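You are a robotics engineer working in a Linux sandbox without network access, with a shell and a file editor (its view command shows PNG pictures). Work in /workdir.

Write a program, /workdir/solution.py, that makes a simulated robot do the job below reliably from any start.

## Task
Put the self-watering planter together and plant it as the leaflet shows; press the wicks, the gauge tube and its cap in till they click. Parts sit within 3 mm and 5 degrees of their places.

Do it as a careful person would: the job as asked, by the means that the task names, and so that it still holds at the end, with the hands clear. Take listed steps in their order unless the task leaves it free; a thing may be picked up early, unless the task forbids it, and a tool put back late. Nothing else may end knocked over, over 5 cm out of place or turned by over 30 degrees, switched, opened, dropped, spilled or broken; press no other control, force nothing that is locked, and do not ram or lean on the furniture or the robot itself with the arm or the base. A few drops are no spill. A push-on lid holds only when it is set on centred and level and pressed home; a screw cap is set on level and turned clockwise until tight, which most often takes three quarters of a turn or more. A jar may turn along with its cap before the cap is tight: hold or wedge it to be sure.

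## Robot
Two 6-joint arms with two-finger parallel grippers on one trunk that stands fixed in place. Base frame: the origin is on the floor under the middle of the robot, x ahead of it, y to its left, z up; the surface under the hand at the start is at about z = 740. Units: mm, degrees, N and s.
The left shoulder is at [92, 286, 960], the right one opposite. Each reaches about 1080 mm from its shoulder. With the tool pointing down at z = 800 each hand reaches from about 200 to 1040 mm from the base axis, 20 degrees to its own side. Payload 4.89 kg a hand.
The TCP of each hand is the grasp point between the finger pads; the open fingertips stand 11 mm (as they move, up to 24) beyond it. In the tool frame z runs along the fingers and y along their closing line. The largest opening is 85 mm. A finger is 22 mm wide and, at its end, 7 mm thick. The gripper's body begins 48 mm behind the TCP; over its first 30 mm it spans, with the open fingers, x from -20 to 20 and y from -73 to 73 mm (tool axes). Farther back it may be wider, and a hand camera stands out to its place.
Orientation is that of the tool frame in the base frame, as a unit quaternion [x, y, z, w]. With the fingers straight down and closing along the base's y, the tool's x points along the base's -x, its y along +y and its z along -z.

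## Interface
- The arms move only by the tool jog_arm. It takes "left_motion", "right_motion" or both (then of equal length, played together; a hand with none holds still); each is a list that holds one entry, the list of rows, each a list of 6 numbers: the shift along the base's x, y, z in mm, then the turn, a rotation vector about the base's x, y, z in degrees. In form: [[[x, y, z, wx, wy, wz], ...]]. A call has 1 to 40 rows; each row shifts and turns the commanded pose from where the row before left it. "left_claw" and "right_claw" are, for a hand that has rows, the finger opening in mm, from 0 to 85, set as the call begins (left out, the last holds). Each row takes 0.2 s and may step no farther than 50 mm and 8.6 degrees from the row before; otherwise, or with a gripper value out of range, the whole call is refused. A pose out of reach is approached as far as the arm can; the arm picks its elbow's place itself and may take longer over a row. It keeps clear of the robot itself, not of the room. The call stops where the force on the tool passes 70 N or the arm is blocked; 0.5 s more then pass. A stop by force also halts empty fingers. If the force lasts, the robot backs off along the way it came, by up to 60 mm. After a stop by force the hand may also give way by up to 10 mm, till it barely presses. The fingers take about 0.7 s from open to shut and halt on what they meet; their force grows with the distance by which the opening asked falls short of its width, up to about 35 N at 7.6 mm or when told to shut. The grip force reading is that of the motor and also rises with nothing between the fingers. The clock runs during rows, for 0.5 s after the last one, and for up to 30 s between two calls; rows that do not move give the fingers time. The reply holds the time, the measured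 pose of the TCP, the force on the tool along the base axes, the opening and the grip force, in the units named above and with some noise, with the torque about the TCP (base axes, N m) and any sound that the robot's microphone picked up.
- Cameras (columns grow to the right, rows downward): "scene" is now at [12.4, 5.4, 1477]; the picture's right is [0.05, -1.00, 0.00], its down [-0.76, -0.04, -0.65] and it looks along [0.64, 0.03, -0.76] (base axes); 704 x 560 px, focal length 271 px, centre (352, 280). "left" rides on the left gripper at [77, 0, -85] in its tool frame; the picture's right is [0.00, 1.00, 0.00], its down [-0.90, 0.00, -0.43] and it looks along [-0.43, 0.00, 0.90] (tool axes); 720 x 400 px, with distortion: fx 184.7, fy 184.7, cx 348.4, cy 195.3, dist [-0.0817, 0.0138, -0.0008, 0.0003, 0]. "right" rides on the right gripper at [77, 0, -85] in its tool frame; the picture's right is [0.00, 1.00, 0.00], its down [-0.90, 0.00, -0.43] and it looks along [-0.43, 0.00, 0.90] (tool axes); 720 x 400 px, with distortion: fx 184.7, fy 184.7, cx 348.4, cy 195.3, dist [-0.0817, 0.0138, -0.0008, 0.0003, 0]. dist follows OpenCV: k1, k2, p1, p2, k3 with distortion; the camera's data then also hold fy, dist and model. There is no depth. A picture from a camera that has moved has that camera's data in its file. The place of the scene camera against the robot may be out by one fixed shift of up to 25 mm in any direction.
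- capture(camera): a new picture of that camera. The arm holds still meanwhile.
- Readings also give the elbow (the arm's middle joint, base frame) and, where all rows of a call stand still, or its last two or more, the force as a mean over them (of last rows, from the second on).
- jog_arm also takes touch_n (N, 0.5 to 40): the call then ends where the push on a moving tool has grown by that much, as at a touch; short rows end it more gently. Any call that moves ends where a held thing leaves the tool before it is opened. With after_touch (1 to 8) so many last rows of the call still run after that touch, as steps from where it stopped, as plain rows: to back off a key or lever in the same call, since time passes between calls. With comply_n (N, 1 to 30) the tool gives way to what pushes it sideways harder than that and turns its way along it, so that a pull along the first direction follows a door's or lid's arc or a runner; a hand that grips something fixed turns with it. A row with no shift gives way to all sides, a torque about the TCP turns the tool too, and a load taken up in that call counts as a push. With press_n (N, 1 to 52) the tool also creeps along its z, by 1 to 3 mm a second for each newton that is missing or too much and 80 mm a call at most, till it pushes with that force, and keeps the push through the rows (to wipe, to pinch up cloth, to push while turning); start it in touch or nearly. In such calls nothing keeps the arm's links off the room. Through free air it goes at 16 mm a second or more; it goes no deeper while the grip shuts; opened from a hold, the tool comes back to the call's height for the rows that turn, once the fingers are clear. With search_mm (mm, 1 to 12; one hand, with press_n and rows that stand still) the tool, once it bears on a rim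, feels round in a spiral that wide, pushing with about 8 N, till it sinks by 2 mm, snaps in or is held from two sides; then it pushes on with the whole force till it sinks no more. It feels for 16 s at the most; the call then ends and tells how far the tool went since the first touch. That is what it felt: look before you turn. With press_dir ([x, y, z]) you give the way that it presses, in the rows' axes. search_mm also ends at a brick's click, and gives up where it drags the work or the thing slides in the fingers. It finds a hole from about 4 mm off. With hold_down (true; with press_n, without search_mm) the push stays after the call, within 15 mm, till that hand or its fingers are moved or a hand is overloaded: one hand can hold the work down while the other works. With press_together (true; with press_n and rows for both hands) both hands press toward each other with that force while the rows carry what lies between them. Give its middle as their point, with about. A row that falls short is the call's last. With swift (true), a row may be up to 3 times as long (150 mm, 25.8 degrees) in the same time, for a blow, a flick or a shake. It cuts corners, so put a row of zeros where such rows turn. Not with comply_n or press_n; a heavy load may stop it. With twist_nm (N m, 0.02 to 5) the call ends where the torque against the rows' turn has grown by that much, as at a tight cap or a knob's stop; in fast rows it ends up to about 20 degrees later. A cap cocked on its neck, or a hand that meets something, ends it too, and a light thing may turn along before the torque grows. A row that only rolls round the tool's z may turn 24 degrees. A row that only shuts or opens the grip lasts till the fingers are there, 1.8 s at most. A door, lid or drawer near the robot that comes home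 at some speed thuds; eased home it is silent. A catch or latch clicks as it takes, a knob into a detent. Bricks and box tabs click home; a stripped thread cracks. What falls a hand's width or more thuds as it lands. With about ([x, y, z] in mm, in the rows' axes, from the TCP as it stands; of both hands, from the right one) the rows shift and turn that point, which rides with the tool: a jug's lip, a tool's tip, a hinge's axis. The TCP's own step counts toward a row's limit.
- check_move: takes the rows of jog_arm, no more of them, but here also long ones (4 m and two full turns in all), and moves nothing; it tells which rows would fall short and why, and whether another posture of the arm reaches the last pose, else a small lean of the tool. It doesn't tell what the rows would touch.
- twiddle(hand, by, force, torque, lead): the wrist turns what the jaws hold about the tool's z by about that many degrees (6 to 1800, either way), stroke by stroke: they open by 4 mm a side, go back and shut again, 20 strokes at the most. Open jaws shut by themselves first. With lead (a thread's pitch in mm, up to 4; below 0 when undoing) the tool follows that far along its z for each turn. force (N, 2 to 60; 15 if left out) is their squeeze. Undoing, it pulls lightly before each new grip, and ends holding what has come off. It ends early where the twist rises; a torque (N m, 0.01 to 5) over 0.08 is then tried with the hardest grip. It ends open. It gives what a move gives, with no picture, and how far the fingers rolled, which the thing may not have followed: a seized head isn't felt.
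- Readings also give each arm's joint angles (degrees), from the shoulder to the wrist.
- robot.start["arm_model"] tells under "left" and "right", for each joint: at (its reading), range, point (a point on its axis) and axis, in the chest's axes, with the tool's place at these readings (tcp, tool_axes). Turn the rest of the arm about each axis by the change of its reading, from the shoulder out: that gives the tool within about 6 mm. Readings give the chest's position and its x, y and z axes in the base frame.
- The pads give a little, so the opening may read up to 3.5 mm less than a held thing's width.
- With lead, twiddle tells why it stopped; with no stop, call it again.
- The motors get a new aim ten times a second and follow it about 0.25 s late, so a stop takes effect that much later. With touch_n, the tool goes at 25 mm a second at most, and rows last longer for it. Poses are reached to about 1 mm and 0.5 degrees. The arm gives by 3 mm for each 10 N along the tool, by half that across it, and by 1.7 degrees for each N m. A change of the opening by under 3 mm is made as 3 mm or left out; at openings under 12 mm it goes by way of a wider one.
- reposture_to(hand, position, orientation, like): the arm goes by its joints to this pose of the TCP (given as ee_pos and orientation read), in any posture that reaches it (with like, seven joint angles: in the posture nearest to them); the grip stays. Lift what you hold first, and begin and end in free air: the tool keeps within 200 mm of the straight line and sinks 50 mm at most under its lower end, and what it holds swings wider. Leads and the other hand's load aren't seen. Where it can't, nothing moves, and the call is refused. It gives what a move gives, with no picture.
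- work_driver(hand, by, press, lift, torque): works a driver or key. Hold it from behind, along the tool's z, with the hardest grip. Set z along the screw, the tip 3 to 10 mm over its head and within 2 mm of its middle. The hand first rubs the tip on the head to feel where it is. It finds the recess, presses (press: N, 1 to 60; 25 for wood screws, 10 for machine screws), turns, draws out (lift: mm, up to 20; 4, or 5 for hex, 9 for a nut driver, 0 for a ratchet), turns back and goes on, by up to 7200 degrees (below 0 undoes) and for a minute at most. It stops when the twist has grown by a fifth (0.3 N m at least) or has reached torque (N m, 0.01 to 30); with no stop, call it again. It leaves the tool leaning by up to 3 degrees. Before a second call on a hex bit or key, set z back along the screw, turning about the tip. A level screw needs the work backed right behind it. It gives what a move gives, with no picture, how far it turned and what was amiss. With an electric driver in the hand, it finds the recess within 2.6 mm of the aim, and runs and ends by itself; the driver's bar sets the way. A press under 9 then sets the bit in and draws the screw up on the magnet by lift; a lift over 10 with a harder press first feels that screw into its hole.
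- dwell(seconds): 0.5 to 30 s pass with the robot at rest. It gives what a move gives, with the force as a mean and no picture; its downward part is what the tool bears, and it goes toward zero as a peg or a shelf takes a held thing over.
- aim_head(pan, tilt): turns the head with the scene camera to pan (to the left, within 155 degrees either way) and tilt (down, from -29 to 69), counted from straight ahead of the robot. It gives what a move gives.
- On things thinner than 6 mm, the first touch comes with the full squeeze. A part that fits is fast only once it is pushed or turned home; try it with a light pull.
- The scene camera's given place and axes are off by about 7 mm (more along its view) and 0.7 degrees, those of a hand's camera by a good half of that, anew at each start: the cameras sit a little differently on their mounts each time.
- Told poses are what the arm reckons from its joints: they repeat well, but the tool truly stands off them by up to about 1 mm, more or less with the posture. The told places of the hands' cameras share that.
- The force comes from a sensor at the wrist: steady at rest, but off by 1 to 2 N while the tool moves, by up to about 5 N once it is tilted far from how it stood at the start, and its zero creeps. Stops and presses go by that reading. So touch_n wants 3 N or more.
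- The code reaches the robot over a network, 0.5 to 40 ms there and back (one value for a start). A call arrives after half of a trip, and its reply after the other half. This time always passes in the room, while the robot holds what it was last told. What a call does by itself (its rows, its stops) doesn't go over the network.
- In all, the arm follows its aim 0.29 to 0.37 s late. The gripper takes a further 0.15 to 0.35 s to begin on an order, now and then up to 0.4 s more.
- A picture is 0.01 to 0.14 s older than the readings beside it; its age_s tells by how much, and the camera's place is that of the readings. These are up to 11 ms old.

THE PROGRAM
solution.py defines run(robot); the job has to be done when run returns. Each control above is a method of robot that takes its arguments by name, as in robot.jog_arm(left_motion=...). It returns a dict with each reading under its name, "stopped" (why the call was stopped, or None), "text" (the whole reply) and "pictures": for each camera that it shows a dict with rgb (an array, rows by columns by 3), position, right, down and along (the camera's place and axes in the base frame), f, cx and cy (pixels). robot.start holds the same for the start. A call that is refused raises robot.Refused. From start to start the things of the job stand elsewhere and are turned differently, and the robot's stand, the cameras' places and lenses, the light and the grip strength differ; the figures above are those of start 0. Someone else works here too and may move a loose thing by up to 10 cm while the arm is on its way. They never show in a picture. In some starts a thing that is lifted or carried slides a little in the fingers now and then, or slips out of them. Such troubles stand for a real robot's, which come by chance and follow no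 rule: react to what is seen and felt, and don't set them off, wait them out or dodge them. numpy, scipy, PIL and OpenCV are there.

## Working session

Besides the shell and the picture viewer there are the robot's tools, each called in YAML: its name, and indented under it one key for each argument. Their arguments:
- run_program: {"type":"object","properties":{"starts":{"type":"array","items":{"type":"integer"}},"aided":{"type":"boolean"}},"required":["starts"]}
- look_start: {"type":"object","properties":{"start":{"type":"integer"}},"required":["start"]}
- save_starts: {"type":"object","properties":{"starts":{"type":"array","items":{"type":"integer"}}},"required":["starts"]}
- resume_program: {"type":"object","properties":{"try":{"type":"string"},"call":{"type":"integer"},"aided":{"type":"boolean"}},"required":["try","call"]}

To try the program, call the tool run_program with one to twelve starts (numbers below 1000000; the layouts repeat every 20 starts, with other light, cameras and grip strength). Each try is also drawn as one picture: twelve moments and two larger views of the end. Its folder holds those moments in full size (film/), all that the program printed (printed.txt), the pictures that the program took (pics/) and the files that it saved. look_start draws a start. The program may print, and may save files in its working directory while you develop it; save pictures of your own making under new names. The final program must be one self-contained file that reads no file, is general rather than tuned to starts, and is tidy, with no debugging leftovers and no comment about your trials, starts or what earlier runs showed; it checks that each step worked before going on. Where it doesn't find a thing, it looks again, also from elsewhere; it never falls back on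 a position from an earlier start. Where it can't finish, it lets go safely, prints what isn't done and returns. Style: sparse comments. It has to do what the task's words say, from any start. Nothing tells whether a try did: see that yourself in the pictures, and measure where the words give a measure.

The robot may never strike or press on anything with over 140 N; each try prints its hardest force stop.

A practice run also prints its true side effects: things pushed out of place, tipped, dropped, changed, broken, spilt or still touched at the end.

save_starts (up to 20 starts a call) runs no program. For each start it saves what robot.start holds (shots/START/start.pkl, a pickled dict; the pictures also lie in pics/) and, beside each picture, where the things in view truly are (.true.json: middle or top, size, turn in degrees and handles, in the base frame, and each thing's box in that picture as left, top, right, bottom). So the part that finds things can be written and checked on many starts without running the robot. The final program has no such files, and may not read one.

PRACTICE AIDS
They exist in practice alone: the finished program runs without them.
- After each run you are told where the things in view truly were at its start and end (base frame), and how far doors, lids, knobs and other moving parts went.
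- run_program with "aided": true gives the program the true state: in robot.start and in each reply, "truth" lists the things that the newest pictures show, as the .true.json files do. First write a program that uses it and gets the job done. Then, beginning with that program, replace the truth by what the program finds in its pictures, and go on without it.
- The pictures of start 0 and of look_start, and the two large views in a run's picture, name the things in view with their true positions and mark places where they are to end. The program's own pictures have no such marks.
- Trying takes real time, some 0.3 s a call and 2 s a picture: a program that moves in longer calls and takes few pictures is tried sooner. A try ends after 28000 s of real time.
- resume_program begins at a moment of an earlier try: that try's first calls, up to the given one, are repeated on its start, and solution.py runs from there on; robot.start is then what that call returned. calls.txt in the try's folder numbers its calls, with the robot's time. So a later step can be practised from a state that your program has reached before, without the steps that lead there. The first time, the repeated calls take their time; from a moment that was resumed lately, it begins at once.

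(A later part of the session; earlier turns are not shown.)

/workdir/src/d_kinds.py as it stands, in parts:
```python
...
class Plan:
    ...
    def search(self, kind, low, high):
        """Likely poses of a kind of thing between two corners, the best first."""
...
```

```bash
cd /workdir && cat src/i_job.py src/e_scene.py
```

```text
# ---------------------------------------------------------------- the job

class Job(Worker):
    def hand_over(self, giver):
        """Passes a wick that is held crosswise to the other hand, which takes it end on."""
        wick, taker = giver.load, self.planner.other(giver)
        wick.kind, giver.hold = WICK, giver.hold * LYING
        down, along = unit([0, -giver.sign, -1]), unit([0, -giver.sign, 1])
        meeting = Pose([540, 0, 990], np.c_[down, np.cross(along, down), along])
        self.travel(giver, meeting * giver.hold.inv())
        self.inspect(giver, giver.look())
        wick.pose = giver.pose * giver.hold
        tool = GRIPS[WICK].tool(180)
        taker.go((wick.pose * Pose([0, 0, 150]) * tool), 40, claw=30, still=0)
        for back in (60, 28):
            taker.go(wick.pose * Pose([0, 0, back]) * tool, 15, still=3)
            pose, quality = fit(WICK.edges, wick.pose, [taker.look()], (0.5, 0.5, 0.5, 1e8, 1e8, 1e8))
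            note("  meet", quality, wick.pose.inv()(pose.p))  #DBG
            wick.pose = pose if quality > 0.3 else wick.pose
        if taker.go(wick.pose * tool, 3, touch_n=6):
            raise Trouble("the hands met")
        taker.grip(0)
        note("  gap", taker.gap, taker.force)  #DBG
        taker.load, taker.hold, giver.load = wick, taker.pose.inv() * wick.pose * flat(0, 0, 180, 0), None
        giver.grip(30)
        giver.go(giver.pose.moved(-giver.pose.z * 30), 6, still=0)
        giver.go(giver.pose.moved(-giver.pose.z * 120), 30, still=0)
        giver.go(giver.home, 45, still=0)
        return taker

    def fetch(self, wick):
        """Moves a wick that lies awkwardly to a free spot."""
        hand = self.take(wick, grips=FETCHES)
        spot = self.planner.free_spot(hand, wick)
        self.travel(hand, (spot * hand.hold.inv()).raised(85))
        hand.go((spot * hand.hold.inv()).raised(8), 12)
        hand.go(spot * hand.hold.inv(), 1.0, touch_n=3)
        wick.pose = spot
        self.release(hand)
        self.find_again(wick)

    def put(self, hand, station):
        """Sets the held thing into its seat, lets go, and checks that it is there."""
        thing, seat = hand.load, SEATS[hand.load.kind]
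        base = self.scene.one(seat.base)
        goal = self.bring(hand, base, seat.at(station))
        self.lower(hand, goal)
        clicked = not seat.snaps or self.press(hand, (goal * hand.hold.inv()).p[2] - 2.5)
        thing.pose, thing.on = goal.raised(-seat.drop), base
        self.release(hand)
        if not (clicked or self.push_home(hand, thing)):
            raise Trouble(f"the {thing} did not click")
        if seat.badge:
            shades, points = seat.badge
            share = showing([hand.look()], thing.pose(points), shades)
            note("~ badge" if share > 0.6 else "badge", share)  #DBG
        thing.fitted = True

    def take_wick(self, goal):
        wick = next(w for w in self.scene.all(WICK) + self.scene.all(LYING_WICK) if not w.fitted)
        if wick.kind is WICK:
            return self.take(wick, goal)
        for _ in range(3):
            if self.tell_ends(wick) and self.planner.grasp(wick, [GRIPS[wick.kind]])[0] > 5:
                return self.hand_over(self.take(wick))
            self.fetch(wick)
        raise Trouble("can't tell the ends of a wick apart")

    def fit_part(self, kind, station, colour=""):
        goal = self.scene.one(SEATS[kind].base).pose * SEATS[kind].at(station)
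        hand = next((h for h in self.hands if h.load), None)
        if hand is None and kind is WICK:
            hand = self.take_wick(goal)
        elif hand is None:
            hand = self.take(next(t for t in self.scene.all(kind) if t.colour == colour and not t.fitted), goal)
        self.put(hand, station)

    def recover(self):
        """Brings the hands up into free air and looks for what was lost."""
        for hand in self.hands:
            if hand.pose.p[2] < TABLE + 200:
                hand.lift(min(TABLE + 200 - hand.pose.p[2], 110), 8)
        for thing in self.scene.things:
            if thing.lost:
                self.find_again(thing)

    def steps(self):
        rows = list(zip(PLANTS, STATIONS))
        return [("survey", self.survey, ()),
                *((f"wick {i + 1}", self.fit_part, (WICK, x)) for i, x in enumerate(STATIONS)),
                ("deck", self.fit_part, (DECK, 0)),
                ("tube", self.fit_part, (TUBE, GAUGE)),
                ("float", self.fit_part, (FLOAT, GAUGE)),
                ("cap", self.fit_part, (CAP, GAUGE)),
                *((f"basket {i + 1}", self.fit_part, (BASKET, x)) for i, x in enumerate(STATIONS)),
                *((f"{c} seedling", self.fit_part, (SEEDLING, x, c)) for c, x in rows),
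                *((f"{c} label", self.fit_part, (LABELS[c], x, c)) for c, x in rows)]

    def carry_out(self, step, arguments):
        for attempt in range(4):
            try:
                if attempt:
                    self.recover()
                step(*arguments)
                return True
            except Trouble as trouble:
                print(f"Trouble: {trouble}.")
                note("TROUBLE", trouble)  #DBG
                if "to be found" in str(trouble):  #DBG
                    break  #DBG
        return False


def run(robot):
    job = Job(robot)
    steps = job.steps()
    steps = resume(job, steps)  #DBG
    for index, (name, step, arguments) in enumerate(steps):
        checkpoint(job, name)  #DBG
        if not job.carry_out(step, arguments):
            print("Not done:", ", ".join(s[0] for s in steps[index:]))
            break
    checkpoint(job, "end")  #DBG


# ---------------------------------------------------------------- what stands where

LEAVES = {"green": ((LEAF,), 85), "pink": ((PINK,), 95), "purple": ((PURPLE,), 80), "white": ((GREY, CREAM), 95)}
WANTED = ((LEAFLET, 1), (TROUGH, 1), (DECK, 1), (RACK, 1), (LABEL_RACK, 1), (SEEDLING, 4), (BASKET, 4))


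def near(views, pose, count):
    return sorted(views, key=lambda v: np.linalg.norm(v.lens.p - pose.p))[:count]


def half_turn(pose):
    return pose * flat(0, 0, 180, 0)


def mismatch(parts, pose, views):
    rows = np.vstack([measure(parts, pose, view, 3) for view in views])
    return np.mean(1 - rows[:, 1] * np.exp(-(rows[:, 0] / 0.8) ** 2)) if len(rows) else 1.0


def refine(kind, guess, views):
    """Fits a thing to the pictures, either way round where a plan can't tell."""
    views = near(views, guess, 12 if kind.radius > 80 else 4)
    guesses = [guess, half_turn(guess)] if kind in (TROUGH, LYING_WICK) else [guess]
    fits = [fit(kind.edges, g, views, kind.stiffness) for g in guesses]
    pose, quality = min(fits, key=lambda f: mismatch(SOCKETS if kind is TROUGH else kind.edges, f[0], views))
    if kind is LABEL_RACK and pose.R[1, 0] > 0:
        pose = half_turn(pose)
    return pose, quality


def taper(pose, view):
    """How much more a lying wick, seen from over its middle, narrows at its +x end than at the other."""
    xs, ys = np.arange(-24, 24.1, 0.25), np.arange(-9, 9.1, 0.25)
    tint = view.sample(view.layer(ORANGE), view.project(pose(box(xs, ys, [6])))).reshape(len(xs), -1)
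    table, clay = np.median(tint[:, [0, -1]]), np.median(tint[abs(xs) < 10][:, abs(ys) < 2])
    widths = np.clip((tint - table) / max(clay - table, 0.1) * 5 - 2, 0, 1).sum(1) / 4
    body = widths[np.argmax(widths > 3):len(xs) - np.argmax(widths[::-1] > 3)]
    if not 140 < len(body) < 180:
        return 0.0
    first, last = (end[28:44].mean() - end[4:20].mean() for end in (body, body[::-1]))
    return last - first


def foliage(views, pose, colour):
    shades, z = LEAVES[colour]
    return showing(views, pose(np.vstack([ring(r, z, count=12) for r in (4, 9)])), shades)


class Scene:
    def __init__(self):
        self.things = []
        self.low, self.high = np.array([200.0, -560.0]), np.array([1100.0, 660.0])

    def all(self, *kinds):
        return [t for t in self.things if t.kind in kinds]

    def one(self, kind):
        return self.all(kind)[0]

    def add(self, kind, pose, colour="", on=None):
        self.things.append(Thing(kind, pose, colour, on))

    def shift(self, thing, pose):
        """Gives a thing a new pose; what rests on it goes along."""
        for other in self.things:
            if other.on is thing:
                self.shift(other, pose * thing.pose.inv() * other.pose)
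        thing.pose = pose

    def find_table(self, views):
        plan = Plan(views)
        blue = plan.share((BLUE,), 0) > 0.5
        for i, axis in enumerate((plan.xs, plan.ys)):
            across = blue.sum(1 - i) * Plan.CELL
            runs = np.split(np.arange(len(axis)), np.flatnonzero(across < 30))
            wide = [axis[k] for k in max(runs, key=len) if across[k] > 250]
            if len(wide) > 100:
                self.low[i], self.high[i] = wide[0], wide[-1]

    def sightings(self, kind, plan, skip=()):
        """Poses of things of a kind that stand free on the table and are not known yet."""
        for guess in plan.search(kind, self.low, self.high):
            if all(t.distance(guess.p + UP * 5) > 5 for t in self.things if t not in skip):
                pose, quality = refine(kind, guess, plan.views)
                if quality > 0.28 and apart(pose, guess) < 15:
                    yield pose

    def read(self, views):
        """Finds every part anew; returns the names of those that are missing."""
        self.things = []
        self.find_table(views)
        plan = Plan(views, self.low - 120, self.high + 120)
        for kind, count in WANTED:
            for _, pose in zip(range(count), self.sightings(kind, plan)):
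                self.add(kind, pose)
        missing = [kind.name for kind, count in WANTED if len(self.all(kind)) < count]
        if missing:
            return missing
        self.read_racks(views)
        for _, pose in zip(range(4 - len(self.all(WICK))), self.sightings(LYING_WICK, plan)):
            self.add(LYING_WICK, pose)
        seedlings = self.all(SEEDLING)
        scores = [[foliage(views, s.pose, c) for c in PLANTS] for s in seedlings]
        for seedling, index in zip(seedlings, linear_sum_assignment(scores, maximize=True)[1]):
            seedling.colour = PLANTS[index]
        return ["wick"] * (4 - len(self.all(WICK, LYING_WICK)))

    def read_racks(self, views):
        rack, stand = self.one(RACK), self.one(LABEL_RACK)
        for kind, place in ((TUBE, (0, -60, 5)), (FLOAT, (0, 0, 5)), (CAP, (0, 60, 19.3))):
            self.add(kind, rack.pose * Pose(place), on=rack)
        for x, y in WICK_HOLES:
            clay = showing(views, rack.pose(ring(2, 37, x, y, 8)), (CLAY,))
            if clay - showing(views, rack.pose(ring(3, 19, x, y, 8)), (BLACK,)) > 0.15:
                self.add(WICK, rack.pose * Pose([x, y, 5]), on=rack)
        places = [stand.pose * Pose([x, y, 7]) for x, y in LABEL_SLOTS]
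        scores = [[showing(views, p(patch(44, 0, 39)), PAINT[c]) for c in PLANTS] for p in places]
        for place, index in zip(places, linear_sum_assignment(scores, maximize=True)[1]):
            self.add(LABELS[PLANTS[index]], place, PLANTS[index], stand)

    def presence(self, thing, view):
        """How well a picture bears a thing out; 1 if it isn't in plain view."""
        corners = thing.pose(thing.kind.cloud[::len(thing.kind.cloud) // 17 + 1])
        offset = view.lens.p - corners
        distance = np.linalg.norm(offset, axis=1).min()
        if distance > 230 + 2.5 * min(thing.kind.radius, 60) or np.mean(view.sees(view.project(corners))) < 0.7:
            return 1.0
        if np.median(np.linalg.norm(view.plain(corners), axis=1)) > 1.5:
            return 1.0
        rays = corners + np.linspace(0.05, 0.8, 16)[:, None, None] * offset
        if any(np.mean(t.distance(rays).min(0) < 2) > 0.2 for t in self.things if t.root is not thing):
            return 1.0
        rows = measure(thing.kind.edges, thing.pose, view, 3.5)
        return rows[:, 1].mean() if len(rows) > 20 else 1.0

    def clearance(self, balls, skip=(), enough=40.0):
        """The least distance from balls (x, y, z, radius) to the things and the walls."""
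        points, radii = balls[:, :3], balls[:, 3]
        best = min(enough, (self.high[0] + 35 - points[:, 0] - radii).min(),
                   (points[:, 1] - radii - self.low[1] + 35).min(), (points[:, 2] - radii - TABLE).min() * 20)
        for thing in self.things:
            if thing not in skip and not thing.lost:
                offset = points - thing.pose.p
                size = np.hypot(thing.kind.radius, thing.kind.height)
                close = (offset[:, 2] - radii < best + (thing.kind.height if thing.pose.R[2, 2] > 0.999 else size))
                close &= np.hypot(offset[:, 0], offset[:, 1]) - radii < size + best
                if close.any():
                    best = min(best, (thing.distance(points[close]) - radii[close]).min())
        return best
```

```bash
cd /workdir && cat src/c_fit.py && sed -n 1,133p src/b_view.py && cat tools/build.py tools/dbg.py tools/odd.py tools/sub.py
```

```text
# ---------------------------------------------------------------- matching outlines

def ring(radius, z=0.0, x=0.0, y=0.0, count=32):
    return np.array([heading(a) * radius + [x, y, z] for a in np.arange(count) * 360 / count])


def oblong(length, width, z=0.0, x=0.0, y=0.0):
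    return np.array([[-1, -1, 0], [1, -1, 0], [1, 1, 0], [-1, 1, 0]]) * [length / 2, width / 2, 0] + [x, y, z]


def turned_solid(*profile, x=0.0, y=0.0):
    return np.vstack([ring(radius, z, x, y) for radius, z in profile])


def trace(starts, ends, spacing):
    """Points spread along straight pieces, and their directions."""
    counts = np.maximum(np.linalg.norm(ends - starts, axis=1) / spacing, 1).astype(int)
    piece = np.repeat(np.arange(len(counts)), counts)
    share = np.concatenate([(np.arange(n) + 0.5) / n for n in counts])
    span = (ends - starts)[piece]
    return starts[piece] + span * share[:, None], unit(span)


class Lines:
    """Edges of a thing; seen along each, the mix is higher on the left."""

    def __init__(self, starts, ends, mix, contrast, spacing=4.0):
        self.points, self.along = trace(np.array(starts, float), np.array(ends, float), spacing)
        self.mix, self.contrast = mix, contrast

    def outline(self, view, pose):
        return self.points, self.along


class Face(Lines):
    """The border of a level face. Where its side wall faces the camera, the wall's foot stands in;
    only=True keeps just those stretches, only=False just the others."""

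    def __init__(self, corners, mix, contrast, depth=0.0, only=None, spacing=4.0):
        super().__init__(corners, np.roll(corners, -1, 0), mix, contrast, spacing)
        self.depth, self.only = depth, only

    def outline(self, view, pose):
        eye = pose.inv()(view.lens.p)
        facing = np.sum(np.cross(self.along, UP) * (eye - self.points), 1) > 0
        points = self.points - np.outer(facing * self.depth, UP)
        keep = slice(None) if self.only is None else facing == self.only
        return points[keep], self.along[keep]


class Solid:
    """The silhouette of a convex body, between two heights."""

    def __init__(self, cloud, mix, contrast, span=(-1e3, 1e3), spacing=2.0):
        self.cloud, self.mix, self.contrast, self.span, self.spacing = cloud, mix, contrast, span, spacing

    def outline(self, view, pose):
        flat_view = view.plain(pose(self.cloud)).astype(np.float32)
        hull = self.cloud[cv2.convexHull(flat_view, clockwise=True, returnPoints=False)[:, 0]]
        points, along = trace(hull, np.roll(hull, -1, 0), self.spacing)
        keep = (points[:, 2] >= self.span[0]) & (points[:, 2] <= self.span[1])
        return points[keep], along[keep]


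class Placed:
    """Edges given in another frame, which stands at place."""

    def __init__(self, part, place):
        self.part, self.place, self.mix, self.contrast = part, place, part.mix, part.contrast

    def outline(self, view, pose):
        points, along = self.part.outline(view, pose * self.place)
        return self.place(points), along @ self.place.R.T


def measure(parts, pose, view, reach):
    """Offsets of a thing's edges in a picture, their weights, and how a move changes them."""
    rows = [np.zeros((0, 8))]
    for part in parts:
        points, along = part.outline(view, pose)
        world = pose(points)
        pixels = view.project(world)
        keep = view.sees(pixels) & (np.linalg.norm(view.plain(world), axis=1) < 2.0)
        if keep.any():
            world, pixels = world[keep], pixels[keep]
            slope = np.stack([view.project(world + 0.1 * axis) - pixels for axis in np.eye(3)], 2) * 10
            tangent = unit(np.einsum("nij,nj->ni", slope, along[keep] @ pose.R.T))
            normal = np.c_[-tangent[:, 1], tangent[:, 0]]
            offset, weight = view.edges(view.layer(part.mix), pixels, normal, reach, part.contrast)
            gain = np.einsum("nij,ni->nj", slope, normal)
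            rows.append(np.c_[offset, weight, gain, np.radians(np.cross(world - pose.p, gain))])
    return np.vstack(rows)


LEVEL = (1e-3, 1e-3, 1e6, 1e8, 1e8, 1e-2)
ROUND = (1e-3, 1e-3, 1e6, 1e8, 1e8, 1e8)


def fit(parts, start, views, stiffness=LEVEL, reaches=(6, 4, 2.5, 2)):
    """The pose whose outline best matches the views, and the share of it that is borne out.
    stiffness ties the shifts and turns, in the thing's own axes, to the start."""
    pose = start
    for reach in reaches:
        rows = np.vstack([measure(parts, pose, view, reach) for view in views])
        if len(rows) < 8:
            return start, 0.0
        jacobian = np.c_[rows[:, 2:5] @ pose.R, rows[:, 5:] @ pose.R]
        back = np.r_[(start.p - pose.p) @ pose.R, turn_between(pose, start) @ pose.R]
        step = solve_step(jacobian, rows[:, 0], rows[:, 1], 0.35 * reach, stiffness, back)
        pose = pose * Pose(step[:3], spin(step[3:]))
    return pose, float(np.mean(rows[:, 1] * (abs(rows[:, 0] - jacobian @ step) < 1.2)))


LIGHT, DARK = (0.33, 0.34, 0.33), (-0.33, -0.34, -0.33)
WARM, GREEN = (1.0, 0.0, -1.0), (0.0, 0.3, -1.0)
ORANGE = (1.0, -0.3, -0.7, "log")

# Silhouette of one half of the open gripper, as straight pieces in the tool frame.
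HALF = np.array([
    [13.23, -69.21, -68.73, 13.04, -72.48, -44.41], [-10.67, -61.16, -42.51, -10.77, -58.71, -61.83],
    [18.27, -29.17, -67.39, 18.19, -38.4, -56.56], [17.71, -30.75, -47.6, 18.13, -21.52, -58.41],
    [-9.86, -42.28, 6.13, -9.52, -42.08, -23.34], [6.73, -42.25, 10.02, -6.32, -42.2, 9.87],
    [8.04, -55.27, -22.54, 7.99, -55.24, -1.89], [11.28, -14.08, -48.98, 11.27, -8.85, -48.98],
    [7.91, -65.32, -33.52, 7.94, -60.95, -31.89], [13.54, -70.59, -36.95, 12.69, -68.44, -34.89],
    [9.62, -21.03, -53.35, 9.07, -18.18, -51.19], [10.02, -46.58, 8.81, 10.32, -42.95, 8.69],
    [14.62, -53.83, -34.81, 14.29, -52.96, -31.87]]).reshape(-1, 2, 3)
SILHOUETTE = np.vstack([HALF, HALF[:, ::-1] * [1, -1, 1]])


def find_mount(pictures):
    """Where a hand camera sits on its tool, from pictures of the open gripper."""
    blend = np.percentile([p["rgb"] for p in pictures], 70, axis=0)
    view = View(dict(pictures[0], rgb=blend), Pose(), 85)
    view.free[394:] = 0
    outline = [Lines(SILHOUETTE[:, 0], SILHOUETTE[:, 1], LIGHT, 20, 1.0)]
    outline[0].points = LENS.inv()(outline[0].points)
    outline[0].along = outline[0].along @ LENS.R
    tries = []
    for first in (12, 20, 30):
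        rough, _ = fit(outline, Pose(), [view], (0.5, 0.5, 0.2, 500, 500, 500), (first, first, 12, 8, 5))
        tries.append(fit(outline, rough, [view], (0.002, 0.002, 0.002, 0.3, 0.3, 0.3), (4, 3, 2, 2)))
    error, quality = max(tries, key=lambda t: t[1])
    return LENS * error.inv(), quality


def table_colour(pictures):
    pixels = np.vstack([p["rgb"][:220:4, ::4].reshape(-1, 3) for p in pictures]).astype(np.float32)
    blueness = np.log((pixels[:, 2] + 1) / (pixels[:, 0] + 1))
    lit = pixels[:, 2] > 0.7 * np.median(pixels[:, 2])
    return np.median(pixels[lit & (blueness > np.percentile(blueness[lit], 70) - 0.15)], 0)


# ---------------------------------------------------------------- the gripper

LENS = Pose([77, 0, -85], np.array([[0, 1, 0], [-0.9025, 0, -0.4306], [-0.4306, 0, 0.9025]]).T)


def tip_reach(gap):
    """How far the fingertips stand beyond the TCP."""
    return np.sqrt(57.15 ** 2 - (gap / 2 - 5.4) ** 2) - 32.9


def box(x, y, z):
    return np.array([[a, b, c] for a in x for b in y for c in z], float)


def gripper_parts(gap):
    """Convex pieces of the gripper in the tool frame, the two pads first."""
    g, tip = gap / 2, tip_reach(gap)
    crank = (62.0 - 7 * (1 - gap / 85) ** 2, -63.5 - 23.7 * gap / 85)

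    def link(a, b, half, width):
        n = unit([b[1] - a[1], a[0] - b[0]]) * half
        return np.array([[x, p[0] + s * n[0], p[1] + s * n[1]]
                         for x in (-width, width) for p in (a, b) for s in (-1, 1)])

    half = [box((-11, 11), (g, g + 7), (tip - 38, tip)),
            box((-7.5, 7.5), (g + 6, g + 13), (tip - 42, tip - 12)),
            box((-15, 15), (g + 1, g + 30), (tip - 56, tip - 41)),
            link((g + 7.3, tip - 46), (12.7, -77), 7.5, 19.5),
            link((g + 24, tip - 50), crank, 7, 14)]
    parts = [p * [1, s, 1] for p in half for s in (1, -1)]
    return parts + [box((-12, 12), (-15, 15), (-70, -48)), box((-20, 20), (-24, 24), (-80, -58))]


# ---------------------------------------------------------------- pictures

class View:
    """A hand camera's picture with the place it was taken from."""

    def __init__(self, picture, lens, gap, white=1.0):
        self.raw = picture["rgb"].astype(np.float32)
        self.white = white
        self.lens = lens
        self.focal = np.array([picture["f"], picture.get("fy", picture["f"])])
        self.centre = np.array([picture["cx"], picture["cy"]]) - 0.5
        self.dist = np.array(picture["dist"], float)
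        self.size = np.array(self.raw.shape[1::-1])
        self.gap = gap
        self.free = np.ones(self.raw.shape[:2], np.uint8)
        self.layers = {}

    def layer(self, mix):
        """A blend of the colour channels, scaled so that the table reads 1.
        With a fourth entry it blends their logarithms, on which shade has no effect."""
        if mix not in self.layers:
            scaled = self.raw / self.white
            self.layers[mix] = ((np.log(scaled + 0.02) if mix[3:] else scaled) @ np.array(mix[:3])).astype(np.float32)
        return self.layers[mix]

    def plain(self, points):
        """Undistorted picture coordinates, in focal lengths."""
        q = (np.asarray(points, float) - self.lens.p) @ self.lens.R
        return q[..., :2] / np.maximum(q[..., 2:], 1.0)

    def project(self, points):
        n = np.clip(self.plain(points), -4, 4)
        x, y = n[..., 0], n[..., 1]
        k1, k2, p1, p2, k3 = self.dist
        r = x * x + y * y
        g = 1 + r * (k1 + r * (k2 + r * k3))
        d = np.stack([x * g + 2 * p1 * x * y + p2 * (r + 2 * x * x),
                      y * g + p1 * (r + 2 * y * y) + 2 * p2 * x * y], -1)
        return d * self.focal + self.centre

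    def rays(self, pixels):
        pixels = np.asarray(pixels, float)
        n = ((pixels - self.centre) / self.focal).reshape(-1, 1, 2)
        n = cv2.undistortPointsIter(n, np.eye(3), self.dist, None, None, (3, 30, 1e-6))
        n = n.reshape(pixels.shape)
        return np.concatenate([n, np.ones_like(n[..., :1])], -1) @ self.lens.R.T

    def on_level(self, pixels, z):
        rays = self.rays(pixels)
        return self.lens.p + rays * (z - self.lens.p[2]) / np.minimum(rays[..., 2:], -1e-3)

    def paint(self, mask, cloud, value=1):
        hull = cv2.convexHull(np.clip(self.project(cloud), -2000, 2000).round().astype(np.int32))
        cv2.fillConvexPoly(mask, hull, value)

    def hide(self, *clouds):
        mask = np.zeros_like(self.free)
        for cloud in clouds:
            self.paint(mask, cloud)
        self.free &= 1 - cv2.dilate(mask, np.ones((5, 5), np.uint8))

    def hide_gripper(self, tool):
        self.hide(*map(tool, gripper_parts(self.gap)))
        self.free[323:] = 0

    def sample(self, image, pixels, nearest=False):
        pixels = np.asarray(pixels, np.float32)
        count = pixels.size // 2
        rows = np.resize(pixels, (count // 1000 + 1, min(count + 1, 1000), 2))
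        out = cv2.remap(image, rows, None, cv2.INTER_NEAREST if nearest else cv2.INTER_LINEAR)
        return out.reshape((-1,) + image.shape[2:])[:count].reshape(pixels.shape[:-1] + image.shape[2:])

    def sees(self, pixels):
        return self.sample(self.free, pixels, True) > 0

    def edges(self, image, pixels, normals, reach, contrast):
        """Offsets along the normals to where the image falls most steeply, with weights."""
        steps = np.arange(-reach - 1.5, reach + 1.51, 0.5)
        profile = self.sample(image, pixels[:, None] + steps[:, None] * normals[:, None])
        profile = cv2.GaussianBlur(profile, (3, 5), 0, borderType=cv2.BORDER_REPLICATE)
        fall = profile[:, :-4] - profile[:, 4:]
        steps = steps[2:-2]
        best = np.argmax((fall * np.exp(-0.5 * (steps / (reach + 0.5)) ** 2))[:, 1:-1], 1) + 1
        a, b, c = (fall[np.arange(len(best)), best + k] for k in (-1, 0, 1))
        offset = steps[best] + 0.25 * np.clip((a - c) / np.minimum(a - 2 * b + c, -1e-6), -2, 2)
        weight = np.clip(b / contrast, 0, 1) ** 2 * (b >= np.maximum(a, c) - 0.02 * contrast)
        return offset, weight


def solve_step(jacobian, offset, weight, scale, stiffness=0.0, pull=0.0):
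    """A robust least-squares step; stiffness ties it to pull."""
    step = np.zeros(jacobian.shape[1])
    tie = np.diag(np.broadcast_to(stiffness, step.shape) + 1e-6)
    for widen in (4, 2, 1.4, 1, 1):
        w = weight / (1 + ((offset - jacobian @ step) / (scale * widen)) ** 2) ** 2
        step = np.linalg.solve((jacobian.T * w) @ jacobian + tie,
                               (jacobian.T * w) @ offset + tie @ np.broadcast_to(pull, step.shape))
    return step
"""build.py final | build.py [until=NAME] [from=RUN/NAME]"""
import sys,glob,base64,pickle,re
src=''.join(open(f).read() for f in sorted(glob.glob('/workdir/src/*.py')))
a=dict(x.split('=') for x in sys.argv[1:] if '=' in x)
if 'final' in sys.argv: src=''.join(l for l in src.splitlines(True) if '#DBG' not in l)
else:
    state=''
    if 'from' in a:
        r,n=a['from'].split('/'); b=open(glob.glob(f'/workdir/runs/{r}*/state_{n}.pkl')[0],'rb').read(); state=base64.b64encode(b).decode(); print('call',pickle.loads(b)['call'])
    src+=f'\nSTATE={state!r}\nUNTIL={a.get("until","").replace("_"," ")!r}\n'+open('/workdir/tools/dbg.py').read()
open('/workdir/solution.py','w').write(src); compile(src,'s','exec')
import pickle,base64
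LOG=open('log.txt','w'); CALLS=[0]; VIEWS=[]
def fmt(x):
    if isinstance(x,(float,np.floating)): return f'{x:.2f}'
    if isinstance(x,np.ndarray): return '['+' '.join(f'{v:.1f}' for v in x)+']'
    if isinstance(x,tuple): return ' '.join(map(fmt,x))
    return str(x)
def note(*a): LOG.write(f'{CALLS[0]} '+' '.join(map(fmt,a))+'\n'); LOG.flush()
def trace_call(h,last,reply,o):
    t=reply['text']; extra=[l for l in t.split('\n') if any(w in l.lower() for w in ('sound','heard','click','snap','thud','short','slip','left the'))]
    if reply['stopped'] or extra: note('   !',reply['stopped'],*extra)
    note('~',h.side[0],h.pose.p,'err',h.pose.p-last.p,turn_between(last,h.pose),'F',h.force,'gap',h.gap,h.squeeze,'t',reply['time_s'])
def trace_view(h,p,pose):
    VIEWS.append(dict(n=p.get('n'),side=h.side,pose=(pose.p,pose.R),mount=(h.mount.p,h.mount.R),white=h.white,gap=h.gap,hold=h.load and (str(h.load),h.hold.p,h.hold.R),things=dump_things(JOB[0])))
    VIEWS[-1]['truth']=p.get('truth'); compare(h,p.get('truth'),pose)
    note('~ view',p.get('n')); pickle.dump(VIEWS,open('views.pkl','wb'))
JOB=[None]
def kind_names():
    names={id(v):k for k,v in globals().items() if isinstance(v,Kind)}; names.update({id(v):f'LABELS["{k}"]' for k,v in LABELS.items()}); return names
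def dump_things(job):
    T=job.scene.things; n=kind_names()
    return [(n[id(t.kind)],t.pose.p,t.pose.R,t.colour,T.index(t.on) if t.on else None) for t in T]
def checkpoint(job,name):
    note('==',name)
    pickle.dump(dict(name=name,call=CALLS[0],low=job.scene.low,high=job.scene.high,things=dump_things(job),hands=[(h.mount.p,h.mount.R,h.white,h.pose.p,h.pose.R,h.claw) for h in job.hands]),open(f'state_{name.replace(" ","_")}.pkl','wb'))
def resume(job,steps):
    JOB[0]=job; robot=job.hands[0].robot
    class Count:
        start=robot.start
        def __getattr__(s,n):
            def f(**k):
                r=getattr(robot,n)(**k); CALLS[0]+=1
                if n=='capture':
                    for p in r['pictures'].values(): p['n']=CALLS[0]; p['truth']=r.get('truth')
                return r
            return f
    for h in job.hands: h.robot=Count()
    names=[s[0] for s in steps]; first=0
    if STATE:
        st=pickle.loads(base64.b64decode(STATE)); first=names.index(st['name']); CALLS[0]=st['call']; S=job.scene; S.low,S.high=st['low'],st['high']
        for k,p,R,c,o in st['things']: S.add(eval(k),Pose(p,R),c)
        for t,q in zip(S.things,st['things']): t.on=None if q[4] is None else S.things[q[4]]
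        for t in S.things: t.fitted=t.on is not None and t.on.kind in (TROUGH,DECK)
        for h,(mp,mR,w,p,R,c) in zip(job.hands,st['hands']): h.mount,h.white,h.pose,h.claw=Pose(mp,mR),w,Pose(p,R),c
    return steps[first:names.index(UNTIL)+1 if UNTIL else None]

FLAGGED={}
def compare(h,T,pose):
    if not T: return
    if isinstance(T,dict): T=T['things']
    for t in JOB[0].scene.things:
        key=t.kind.name.split()[-1]
        C=[q for q in T if q['name'].endswith(key) and q['name'].startswith(t.colour)]
        if not C: continue
        P=pose*h.hold if t is h.load else t.pose
        mid=P([0,0,6 if t.kind is LYING_WICK else C[0]['size'][2]/2])
        q=min(C,key=lambda q:np.linalg.norm(q['centre']-mid)); e=q['centre']-mid
        if t.colour and t.kind is SEEDLING: e=e-flat(0,0,q['yaw'],0)({'green':(0,0,0),'pink':(1,-1,0),'purple':(0,1.4,0),'white':(.7,-.7,0)}[t.colour])
        d=np.linalg.norm(e)
        if key in('wick','basket') and d>30 and not(key=='basket' and len(C)==4): continue
        if t is h.load: note('   T held' if d>2 or abs(q['tilt']-P.tilt)>2 and t.kind is not LYING_WICK else '~ T held',t,e,'tilt',q['tilt'],'yaw',wrap(q['yaw']-P.yaw))
        elif not any(t is k.load for k in JOB[0].hands) and (d>3.5 or q['tilt'] not in (0,1,2,90)) and np.linalg.norm(e-FLAGGED.get(id(t),99))>2.5:
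            FLAGGED[id(t)]=e; note('   T off',t,mid,e,'tilt',q['tilt'])
"""odd.py RUNPREFIX.. : only the unusual lines of the logs"""
import sys,glob,re
for pre in sys.argv[1:]:
  for d in sorted(glob.glob(f'/workdir/runs/{pre}*')):
    out=[]; step=''; shown=''; lowers=0; takes=0; forces=[]
    for l in open(d+'/log.txt'):
        n,_,l=l.strip().partition(' '); l=re.sub(r' +',' ',l).strip(); w=l.split(); odd=False
        if l.startswith('~'): continue
        if l.startswith('=='): step=l[3:]; lowers=takes=0; continue
        if l.startswith('!'): odd='as was asked' not in l and l!='! None heard: snap' or 'heard' in l and 'snap' not in l
        elif l.startswith('see'): q=float(w[w.index('q')+1]); b=[float(x) for x in re.search(r'\[(.*?)\]',l)[1].split()]; odd=q<.25 or max(map(abs,b))>2.5
        elif l.startswith('held'): q=float(w[w.index('q')+1]); b=[float(x) for x in re.search(r'\[(.*?)\]',l)[1].split()]; odd=q>.5 and max(map(abs,b))>1.6
        elif l.startswith('lower'): lowers+=1; odd=lowers in(2,3,5,9)
        elif l.startswith('take'): takes+=1; odd=takes>1 or float(w[w.index('score')+1])<1
        elif l.startswith('bring'): odd=float(w[w.index('score')+1])<1
        elif l.startswith('press'): odd=w[1]!='True'; forces.append(w[-1][:-1].split('.')[0])
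        elif l.startswith('taper'): odd=abs(float(w[1]))<.7
        elif l.startswith('meet'): odd=float(w[1])<.5
        elif w[0] in('gap','over'): odd=False
        else: odd=True
        if odd:
            l=re.sub(r'-0\.0\b','0',l); l=re.sub(r'\.0\b','',l).replace('np.float64','').replace('; the commanded pose is now the measured one','').replace('(the readings are from after the stop)','')
            out.append((f'[{step}] ' if step!=shown else '')+n+' '+l[:150]); shown=step
    print('#',d.split('/')[-1],'calls',n,'snap',' '.join(forces),open(d+'/printed.txt').read()[:160].strip())
    for l in out[:int(__import__('os').environ.get('N',25))]: print('  ',l)
def sub(f,*pairs):
    s=open('/workdir/src/'+f).read()
    for a,b in zip(pairs[::2],pairs[1::2]):
        assert a in s,a
        s=s.replace(a,b)
    open('/workdir/src/'+f,'w').write(s)
def swap(f,start,end,new):
    s=open('/workdir/src/'+f).read(); a=s.index(start); b=s.index(end,a+1) if end else len(s)
    open('/workdir/src/'+f,'w').write(s[:a]+new+s[b:])
```

```bash
cd /workdir && cat /tmp/probe.py; cat tools/lib.py | head -80; ls runs 2>/dev/null | tail -8; ls
```

```text
def tr(hand,colour):
    T=hand.picture()['truth']; T=T['things'] if isinstance(T,dict) else T
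    q=next((q for q in T if q['name'].startswith(colour) and 'seedl' in q['name']),None); return (np.array(q['centre']),q['tilt']) if q else (np.zeros(3),-1)
def run(robot):
    job=Job(robot); steps=resume(job,job.steps())
    if not STATE: job.survey()
    for colour in ('pink','white','green'):
        t=next(t for t in job.scene.all(SEEDLING) if t.colour==colour); out=[]; used=[]
        for rep in range(4 if colour!='green' else 3):
            tilt=0 if colour=='green' else (32,-32)[rep%2]
            tool=(Grip(43,31,-2,20) if tilt else Grip(43,41,6,20)).tool(0,tilt)
            opts=[(min(job.planner.rate(h,flat(*t.pose.p[:2],a)*tool,(43,63),[t]),6)+min([abs(wrap(2*(a-u)))/20 for u in used]+[4])+min(h.sign*t.pose.p[1]/100,0),a,i) for a in AROUND for i,h in enumerate(job.hands)]
            score,a,i=max(opts); hand=job.hands[i]; used.append(a)
            if score<0: out.append('skip'); continue
            t.pose=flat(*t.pose.p[:2],a)
            try:
                ph='T'
                for back in (95,55):
                    q=t.pose*tool; q=q.moved(-q.z*back)
                    if back>90: job.travel(hand,q,63)
                    else: hand.go(q,8,still=3)
                    job.sight(t,hand.look())
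                if hand.go(t.pose*tool,4,touch_n=4): out.append('touch')
                c=45.6 if tilt else 43.6; ph='A'
                while c>36:
                    hand.grip(c+3.5); hand.grip(c)
                    if hand.squeeze>=.5: break
                    c-=0.4
                out.append(f'[{tilt}] {c:.1f}:{hand.gap}/{hand.squeeze}'); ph='L'
                p=hand.pose; a,_=tr(hand,colour); hand.lift(15,3,still=3); b,_=tr(hand,colour)
                if b[2]-a[2]<8: out[-1]+=' STAYS'
                else:
                    ph='C'; hand.lift(110,15); hand.go(hand.pose.moved([-60,90,0]),30); hand.go(p.raised(125),30); hand.go(p.raised(15),12,still=3)
                    b,tilt=tr(hand,colour); out[-1]+=f'>{hand.squeeze} '+''.join(f'{v:+.0f}' for v in b-a-(hand.pose.p-p.p))+f' t{tilt};'
                hand.go(p.raised(2),3)
            except Trouble as e: out.append(f'LEFT{ph} {hand.gap} {str(e)[-60:] if ph=="T" else ""}'); rep=9
            for _ in range(2):
                with suppress(Trouble): hand.grip(63)
            hand.go(hand.pose.moved(-hand.pose.z*90),10)
            if rep==9: break
        print(colour,*out)
import glob,pickle,json,sys,time
from PIL import Image
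import os
for f in sorted(glob.glob('/workdir/src/*.py')): exec(compile(open(f).read(),f,'exec'))
if os.path.exists('/workdir/v/a.png'): os.remove('/workdir/v/a.png')
np.set_printoptions(suppress=True,linewidth=170,precision=2)
def survey(s):
    d=f'/workdir/runs/{"007" if s<10 else "008"}_start{s}'
    log=pickle.load(open(d+'/log.pkl','rb')); fs=[f for f in sorted(glob.glob(d+'/pics/*.png')) if '/000_' not in f]
    out=[]
    for (k,p,pos,q,j),f in zip(log,fs):
        p['rgb']=np.array(Image.open(f).convert('RGB')); out.append((k,p,Pose(pos,Rot.from_quat(q).as_matrix())))
    return out
def truth(s):
    T={}
    for c in ['scene','left','right']:
        for t in json.load(open(f'/workdir/shots/{s}/pics/000_{c}.true.json'))['things']: T[(t['name'],tuple(t['centre']))]=t
    return list(T.values())
def stack(rows,name='/workdir/v/a.png'):
    R=[]
    for r in rows:
        r=[np.clip(i if i.ndim==3 else np.dstack([i]*3),0,255).astype(np.uint8) for i in r]
        h=max(i.shape[0] for i in r); R.append(np.hstack([np.pad(i,((0,h-i.shape[0]),(0,2),(0,0))) for i in r]))
    w=max(r.shape[1] for r in R)
    Image.fromarray(np.vstack([np.pad(r,((0,2),(0,w-r.shape[1]),(0,0))) for r in R])).save(name)
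def tool_of(p,T,mode=0):
    u,_,vt=np.linalg.svd(np.array([p['right'],p['down'],p['along']]).T); R=u@vt@LENS.R.T
    return Pose(T.p,R) if mode==0 else Pose(p['position']-R@LENS.p,R) if mode==1 else T
def mount(x): return LENS*Pose(x[:3],spin(x[3:]))
def white_of(P):
    a=np.vstack([p['rgb'][:220:4,::4].reshape(-1,3) for p in P]).astype(float); return np.median(a[(a[:,2]>1.25*a[:,0])&(a[:,2]>60)],0)
def obs(part,pose,view,reach):
    points,along=part.outline(view,pose); world=pose(points); px=view.project(world)
    keep=view.sees(px)&(np.linalg.norm(view.plain(world),axis=1)<2.0)
    if keep.sum()<1: return None
    points,along,world,px=points[keep],along[keep],world[keep],px[keep]
    slope=np.stack([view.project(world+0.1*a)-px for a in np.eye(3)],2)*10
    t=unit(np.einsum('nij,nj->ni',slope,along@pose.R.T)); n=np.c_[-t[:,1],t[:,0]]
    o,w=view.edges(view.layer(part.mix),px,n,reach,part.contrast)
    return dict(o=o,w=w,g=np.einsum('nij,ni->nj',slope,n),world=world,pts=points,along=along,n=n,px=px)
def draw(v,items,k=3,pad=25,gamma=.8,size=None):
    im=cv2.resize((255*(v.raw/255)**gamma).astype(np.uint8),None,fx=k,fy=k,interpolation=cv2.INTER_CUBIC); A=[]
    for parts,pose in items:
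        for part in parts:
            px=v.project(pose(part.outline(v,pose)[0])); A.append(px)
            for p in px: cv2.circle(im,tuple((p*k+(k-1)/2).round().astype(int).tolist()),0,(255,0,0),-1)
    A=np.vstack(A); lo=A.min(0)-pad; hi=A.max(0)+pad
    if size: c=(lo+hi)/2; lo=c-np.array(size)/2; hi=c+np.array(size)/2
    lo=(np.maximum(lo,0)*k).astype(int); hi=(np.maximum(hi,1)*k).astype(int)
    return im[lo[1]:hi[1],lo[0]:hi[0]]
def tpose(s,name):
    t=[t for t in truth(s) if name in t['name']]
    return [flat(*q['centre'][:2],q['yaw']) for q in t]
def views(s):
    X=pickle.load(open('/workdir/v/gripX.pkl','rb')); S=survey(s); W={h:table_colour([p for k,p,T in S if k==h]) for h in ('left','right')}; V=[]
    for k,p,T in S:
        v=View(p,T*mount(X[2*s+(k=='right')]),85,W[k]); v.hide_gripper(T); V.append(v)
    return V
def dims(G,items,reach=3,far=400):
    """G: name->parts; items: (pose,views). Prints outward x,y, dx,dy,dz per group."""
    names=list(G); H=np.eye(5*len(G))*.3; b=np.zeros(5*len(G)); cnt=np.zeros(len(G))
    for pose,V in items:
        for v in V:
            for i,n in enumerate(names):
                for part in G[n]:
                    o=obs(part,pose,v,reach)
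                    if o is None: continue
                    gl=o['g']@pose.R; out=np.cross(o['along'],UP); J=np.c_[gl[:,:2]*out[:,:2],gl]
                    w=o['w']*(np.linalg.norm(o['world']-v.lens.p,axis=1)<far)/(1+(o['o']/1.5)**2); s=slice(5*i,5*i+5)
                    H[s,s]+=(J.T*w)@J; b[s]+=(J.T*w)@o['o']; cnt[i]+=w.sum()
    for n,d,c in zip(names,np.linalg.solve(H,b).reshape(-1,5),cnt): print(n,d,round(c))
def profile(part,items,bins,reach=3,far=300):
    A=[]
    for pose,V in items:
        for v in V:
            o=obs(part,pose,v,reach)
            if o is None: continue
            k=(np.linalg.norm(o['world']-v.lens.p,axis=1)<far)&(o['w']>.5)
            A.append(np.c_[o['pts'][:,2],o['o']/np.linalg.norm(o['g'],axis=1),(unit(o['g'])@pose.R)[:,2]][k])
    A=np.vstack(A)
032_start10
032_start11
033_start10
033_start11
033_start6
034_start10
034_start11
034_start7
pics
runs
shots
solution.py
src
start0
tools
v
```

```bash
cd /workdir && cat runs/034*/printed.txt | grep -v '^$' | cut -c1-420; python - <<'E'
import re,glob
for d in sorted(glob.glob('runs/034*')):
    L=[l for l in open(d+'/log.txt') if ' ~ ' in l and 'gap' in l]
    seq=[]
    for l in L:
        m=re.search(r'~ (\w) \[(.*?)\].*F \[(.*?)\] gap (\S+) (\S+)',l); seq.append((float(m[2].split()[2]),float(m[4]),float(m[5]),[float(x) for x in m[3].split()]))
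    for i in range(8,len(seq)-1):
        if seq[i+1][0]-seq[i][0]>10 and 38<seq[i][1]<50:
            print(d[-2:],' '.join(f'{s[1]:.1f}/{s[2]:.1f}' for s in seq[i-4:i+1:2]),'|',' '.join(f'{s[1]:.1f}/{s[2]:.1f}' for s in seq[i+1:i+6]),'Fz',seq[i][3][2],seq[i+1][3][2])
E
```

```text
pink [32] 41.6:42.5/1.3>1.7 +0+0+0 t0; [-32] 42.0:42.5/0.7>0.1 -91+24-44 t85; LEFTT 85.3 the pink seedling is not to be found
white [32] 42.4:42.5/1.6>0.6 +0+1-0 t0; [-32] 42.0:42.8/0.6>0.9 +1-0-0 t0; [32] 42.0:42.5/0.7>1.5 -0+1+0 t0; [-32] 41.6:42.2/1.2>1.2 -0+0+0 t0;
green [0] 42.4:42.5/1.0>0.7 -0+0-1 t0; [0] 41.6:41.5/1.6>0.7 +0-0+1 t0; [0] 43.2:42.8/1.0 STAYS
pink [32] 42.4:42.5/1.0>0.5 +0+0+0 t0; [-32] 41.6:42.2/0.8>1.3 -0-0+0 t0; [32] 42.0:42.5/1.2>0.9 -1-1-0 t0; [-32] 42.4:42.5/0.8>1.1 -0+0-0 t0;
white LEFTT 63.6 no free way for the right hand
green [0] 42.4:42.9/0.5>0.3 +1-0-0 t0; [0] 42.8:42.9/0.5>0.6 +0-0-0 t0; [0] 42.8:42.9/0.7>0.4 +0+1+0 t0;
pink [32] 41.6:41.5/1.1>1.6 -0-1+0 t0; [-32] 41.2:42.0/1.1>1.2 -0-0+0 t0; [32] 41.2:41.5/1.2>1.2 -0+0-0 t0; [-32] 41.6:42.0/1.0>1.0 +0-0+0 t0;
white [32] 42.4:42.5/0.7>0.8 +0+0-0 t0; [-32] 42.4:42.7/1.1>0.6 +0+0-0 t0; [32] 42.8:42.5/0.5 STAYS [-32] 43.2:43.9/0.5 STAYS
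green [0] 42.0:42.0/0.7>1.6 +1+1-0 t0; [0] 41.2:41.5/1.6>1.4 -0-0-0 t0; [0] 41.6:42.0/1.3>0.5 -0-0+0 t0;
10 42.5/0.4 42.8/0.4 42.5/1.3 | 42.5/1.4 42.5/1.7 42.5/1.4 42.5/1.5 42.5/1.7 Fz -0.5 -0.8
10 45.6/0.0 45.6/0.0 42.5/1.4 | 42.5/1.7 42.5/1.4 42.5/1.5 42.5/1.7 42.5/1.4 Fz -0.8 -0.7
10 43.2/0.0 42.5/0.4 42.5/0.7 | 42.5/0.4 42.5/0.1 42.5/0.1 42.5/0.1 42.2/0.1 Fz 1.7 0.4
10 45.9/0.1 45.2/0.1 42.5/0.4 | 42.5/0.1 42.5/0.1 42.5/0.1 42.2/0.1 42.2/0.0 Fz 0.4 1.3
10 43.2/0.1 43.2/0.0 42.5/1.6 | 42.5/0.6 42.5/0.8 42.5/0.9 42.5/0.4 42.5/0.6 Fz -1.2 -2.7
10 45.9/0.0 45.9/0.0 42.5/0.6 | 42.5/0.8 42.5/0.9 42.5/0.4 42.5/0.6 42.5/0.7 Fz -2.7 -2.7
10 43.2/0.0 42.8/0.0 42.8/0.6 | 42.8/0.4 42.8/0.8 42.8/0.3 42.8/0.5 42.8/0.9 Fz 0.8 -0.5
10 46.2/0.0 45.6/0.1 42.8/0.4 | 42.8/0.8 42.8/0.3 42.8/0.5 42.8/0.9 42.8/0.4 Fz -0.5 -0.4
10 42.8/0.0 42.8/0.2 42.5/0.7 | 42.5/1.1 42.5/1.3 42.5/1.4 42.5/1.1 42.5/1.5 Fz -1.0 -2.1
10 45.6/0.1 45.9/0.1 42.5/1.1 | 42.5/1.3 42.5/1.4 42.5/1.1 42.5/1.5 42.5/1.1 Fz -2.1 -2.1
10 42.5/0.1 42.5/0.0 42.2/1.2 | 42.2/0.7 42.2/0.8 42.2/1.4 42.2/1.7 42.2/1.2 Fz -1.2 -2.5
10 45.6/0.0 45.6/0.1 42.2/0.7 | 42.2/0.8 42.2/1.4 42.2/1.7 42.2/1.2 42.2/1.3 Fz -2.5 -2.4
10 43.2/0.0 43.2/0.0 42.5/1.0 | 42.5/1.2 42.5/0.8 42.5/0.7 42.5/0.5 42.5/0.7 Fz 0.6 -1.1
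10 45.9/0.0 45.9/0.1 42.5/1.2 | 42.5/0.8 42.5/0.7 42.5/0.5 42.5/0.7 42.5/0.7 Fz -1.1 -0.6
10 42.5/0.1 42.5/0.0 41.5/1.6 | 41.5/1.1 41.5/0.8 41.5/0.6 41.5/1.2 41.5/0.7 Fz 0.5 -1.0
10 45.2/0.1 45.2/0.1 41.5/1.1 | 41.5/0.8 41.5/0.6 41.5/1.2 41.5/0.7 41.5/0.7 Fz -1.0 -0.8
10 62.9/0.2 43.9/0.1 42.8/1.0 | 42.8/0.0 42.8/0.0 62.9/0.0 62.9/0.1 62.9/0.0 Fz 0.0 -1.3
11 43.3/0.0 43.3/0.0 42.5/1.0 | 42.5/1.0 42.5/0.6 42.5/0.1 42.5/0.8 42.5/0.5 Fz 0.9 -1.0
11 46.2/0.0 46.2/0.1 42.5/1.0 | 42.5/0.6 42.5/0.1 42.5/0.8 42.5/0.5 42.5/1.2 Fz -1.0 -0.5
11 42.5/0.1 42.5/0.0 42.2/0.8 | 42.2/1.1 42.2/0.8 42.2/0.7 42.2/1.2 42.2/1.3 Fz 1.1 -1.4
11 45.5/0.0 45.5/0.1 42.2/1.1 | 42.2/0.8 42.2/0.7 42.2/1.2 42.2/1.3 42.2/1.2 Fz -1.4 -0.8
11 42.9/0.3 42.9/0.4 42.5/1.2 | 42.5/1.0 42.5/1.0 42.5/1.1 42.5/0.9 42.5/0.9 Fz 1.9 1.0
11 45.9/0.0 45.9/0.1 42.5/1.0 | 42.5/1.0 42.5/1.1 42.5/0.9 42.5/0.9 42.5/0.7 Fz 1.0 1.1
11 43.3/0.1 43.3/0.1 42.5/0.8 | 42.5/0.7 42.5/0.3 42.5/1.0 42.5/1.2 42.5/1.1 Fz -2.0 -2.8
11 45.9/0.1 45.9/0.0 42.5/0.7 | 42.5/0.3 42.5/1.0 42.5/1.2 42.5/1.1 42.5/0.8 Fz -2.8 -2.8
11 43.3/0.0 43.3/0.1 42.9/0.5 | 42.9/0.6 42.9/0.8 42.9/0.6 42.9/0.4 42.9/0.3 Fz 0.3 -0.7
11 46.2/0.0 46.2/0.0 42.9/0.6 | 42.9/0.8 42.9/0.6 42.9/0.4 42.9/0.3 42.9/0.5 Fz -0.7 -0.8
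11 43.7/0.1 43.7/0.0 42.9/0.5 | 42.9/0.5 42.9/0.9 42.9/0.8 42.9/0.2 42.9/0.6 Fz 0.9 -0.4
11 46.2/0.0 46.2/0.1 42.9/0.5 | 42.9/0.9 42.9/0.8 42.9/0.2 42.9/0.6 42.9/0.4 Fz -0.4 -0.1
11 43.7/0.1 43.7/0.1 42.9/0.7 | 42.9/0.6 42.9/0.2 42.9/0.1 42.9/0.4 42.9/0.4 Fz 0.8 -0.6
11 46.6/0.0 46.6/0.1 42.9/0.6 | 42.9/0.2 42.9/0.1 42.9/0.4 42.9/0.4 42.9/0.2 Fz -0.6 -0.6
t7 42.5/0.1 42.5/0.0 41.5/1.1 | 41.5/1.0 41.5/1.5 41.5/1.5 41.5/1.1 41.5/1.6 Fz 0.7 -0.6
t7 45.1/0.1 45.1/0.0 41.5/1.0 | 41.5/1.5 41.5/1.5 41.5/1.1 41.5/1.6 41.5/1.5 Fz -0.6 -0.0
t7 42.5/0.2 42.0/0.3 42.0/1.1 | 42.0/0.9 42.0/1.4 42.0/0.7 42.0/0.5 42.0/1.2 Fz -1.6 -2.0
t7 45.6/0.1 44.9/0.1 42.0/0.9 | 42.0/1.4 42.0/0.7 42.0/0.5 42.0/1.2 42.0/0.9 Fz -2.0 -1.9
t7 42.0/0.3 42.0/0.1 41.5/1.2 | 41.5/1.5 41.5/1.6 41.5/1.6 41.5/1.7 41.5/1.2 Fz 0.3 -0.7
t7 45.1/0.0 45.1/0.1 41.5/1.5 | 41.5/1.6 41.5/1.6 41.5/1.7 41.5/1.2 41.5/1.4 Fz -0.7 -0.7
t7 42.5/0.1 42.5/0.1 42.0/1.0 | 42.0/0.7 42.0/0.9 42.0/0.9 42.0/0.9 42.0/1.0 Fz -0.0 -0.9
t7 45.6/0.0 45.6/0.1 42.0/0.7 | 42.0/0.9 42.0/0.9 42.0/0.9 42.0/1.0 42.0/0.5 Fz -0.9 -0.9
t7 43.2/0.1 43.2/0.1 42.5/0.7 | 42.5/0.8 42.5/0.8 42.5/0.8 42.7/1.4 42.5/0.8 Fz -0.9 -1.7
t7 46.1/0.1 46.1/0.1 42.5/0.8 | 42.5/0.8 42.5/0.8 42.7/1.4 42.5/0.8 42.5/0.7 Fz -1.7 -2.1
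t7 43.2/0.1 43.2/0.0 42.7/1.1 | 42.7/0.8 42.7/0.7 42.7/0.7 42.7/0.9 42.7/0.6 Fz 1.9 1.0
t7 46.3/0.0 46.3/0.1 42.7/0.8 | 42.7/0.7 42.7/0.7 42.7/0.9 42.7/0.6 42.7/1.2 Fz 1.0 1.3
t7 43.7/0.1 43.7/0.1 42.5/0.5 | 42.5/0.1 42.7/0.6 63.6/0.0 63.6/0.1 63.6/0.1 Fz 0.7 -0.5
t7 44.4/0.2 43.9/0.4 43.9/0.5 | 43.7/0.1 43.7/0.1 62.9/0.1 62.9/0.1 62.9/0.0 Fz 1.5 0.8
t7 42.7/0.1 42.7/0.1 42.0/0.7 | 42.0/0.5 42.0/0.6 42.0/1.4 42.0/0.9 42.0/1.6 Fz -0.0 -1.2
t7 45.6/0.2 45.6/0.0 42.0/0.5 | 42.0/0.6 42.0/1.4 42.0/0.9 42.0/1.6 42.0/0.7 Fz -1.2 -0.6
t7 42.0/0.3 42.0/0.2 41.5/1.6 | 41.5/1.9 41.5/1.1 41.5/1.4 41.5/1.0 41.5/1.4 Fz 0.6 -0.9
t7 45.1/0.1 45.1/0.1 41.5/1.9 | 41.5/1.1 41.5/1.4 41.5/1.0 41.5/1.4 41.5/1.4 Fz -0.9 -0.8
t7 42.5/0.1 42.5/0.0 42.0/1.3 | 42.0/1.0 42.0/0.8 42.0/1.2 42.0/0.8 42.0/0.5 Fz 0.3 -0.9
t7 45.6/0.1 45.6/0.1 42.0/1.0 | 42.0/0.8 42.0/1.2 42.0/0.8 42.0/0.5 42.0/0.9 Fz -0.9 -0.7
```

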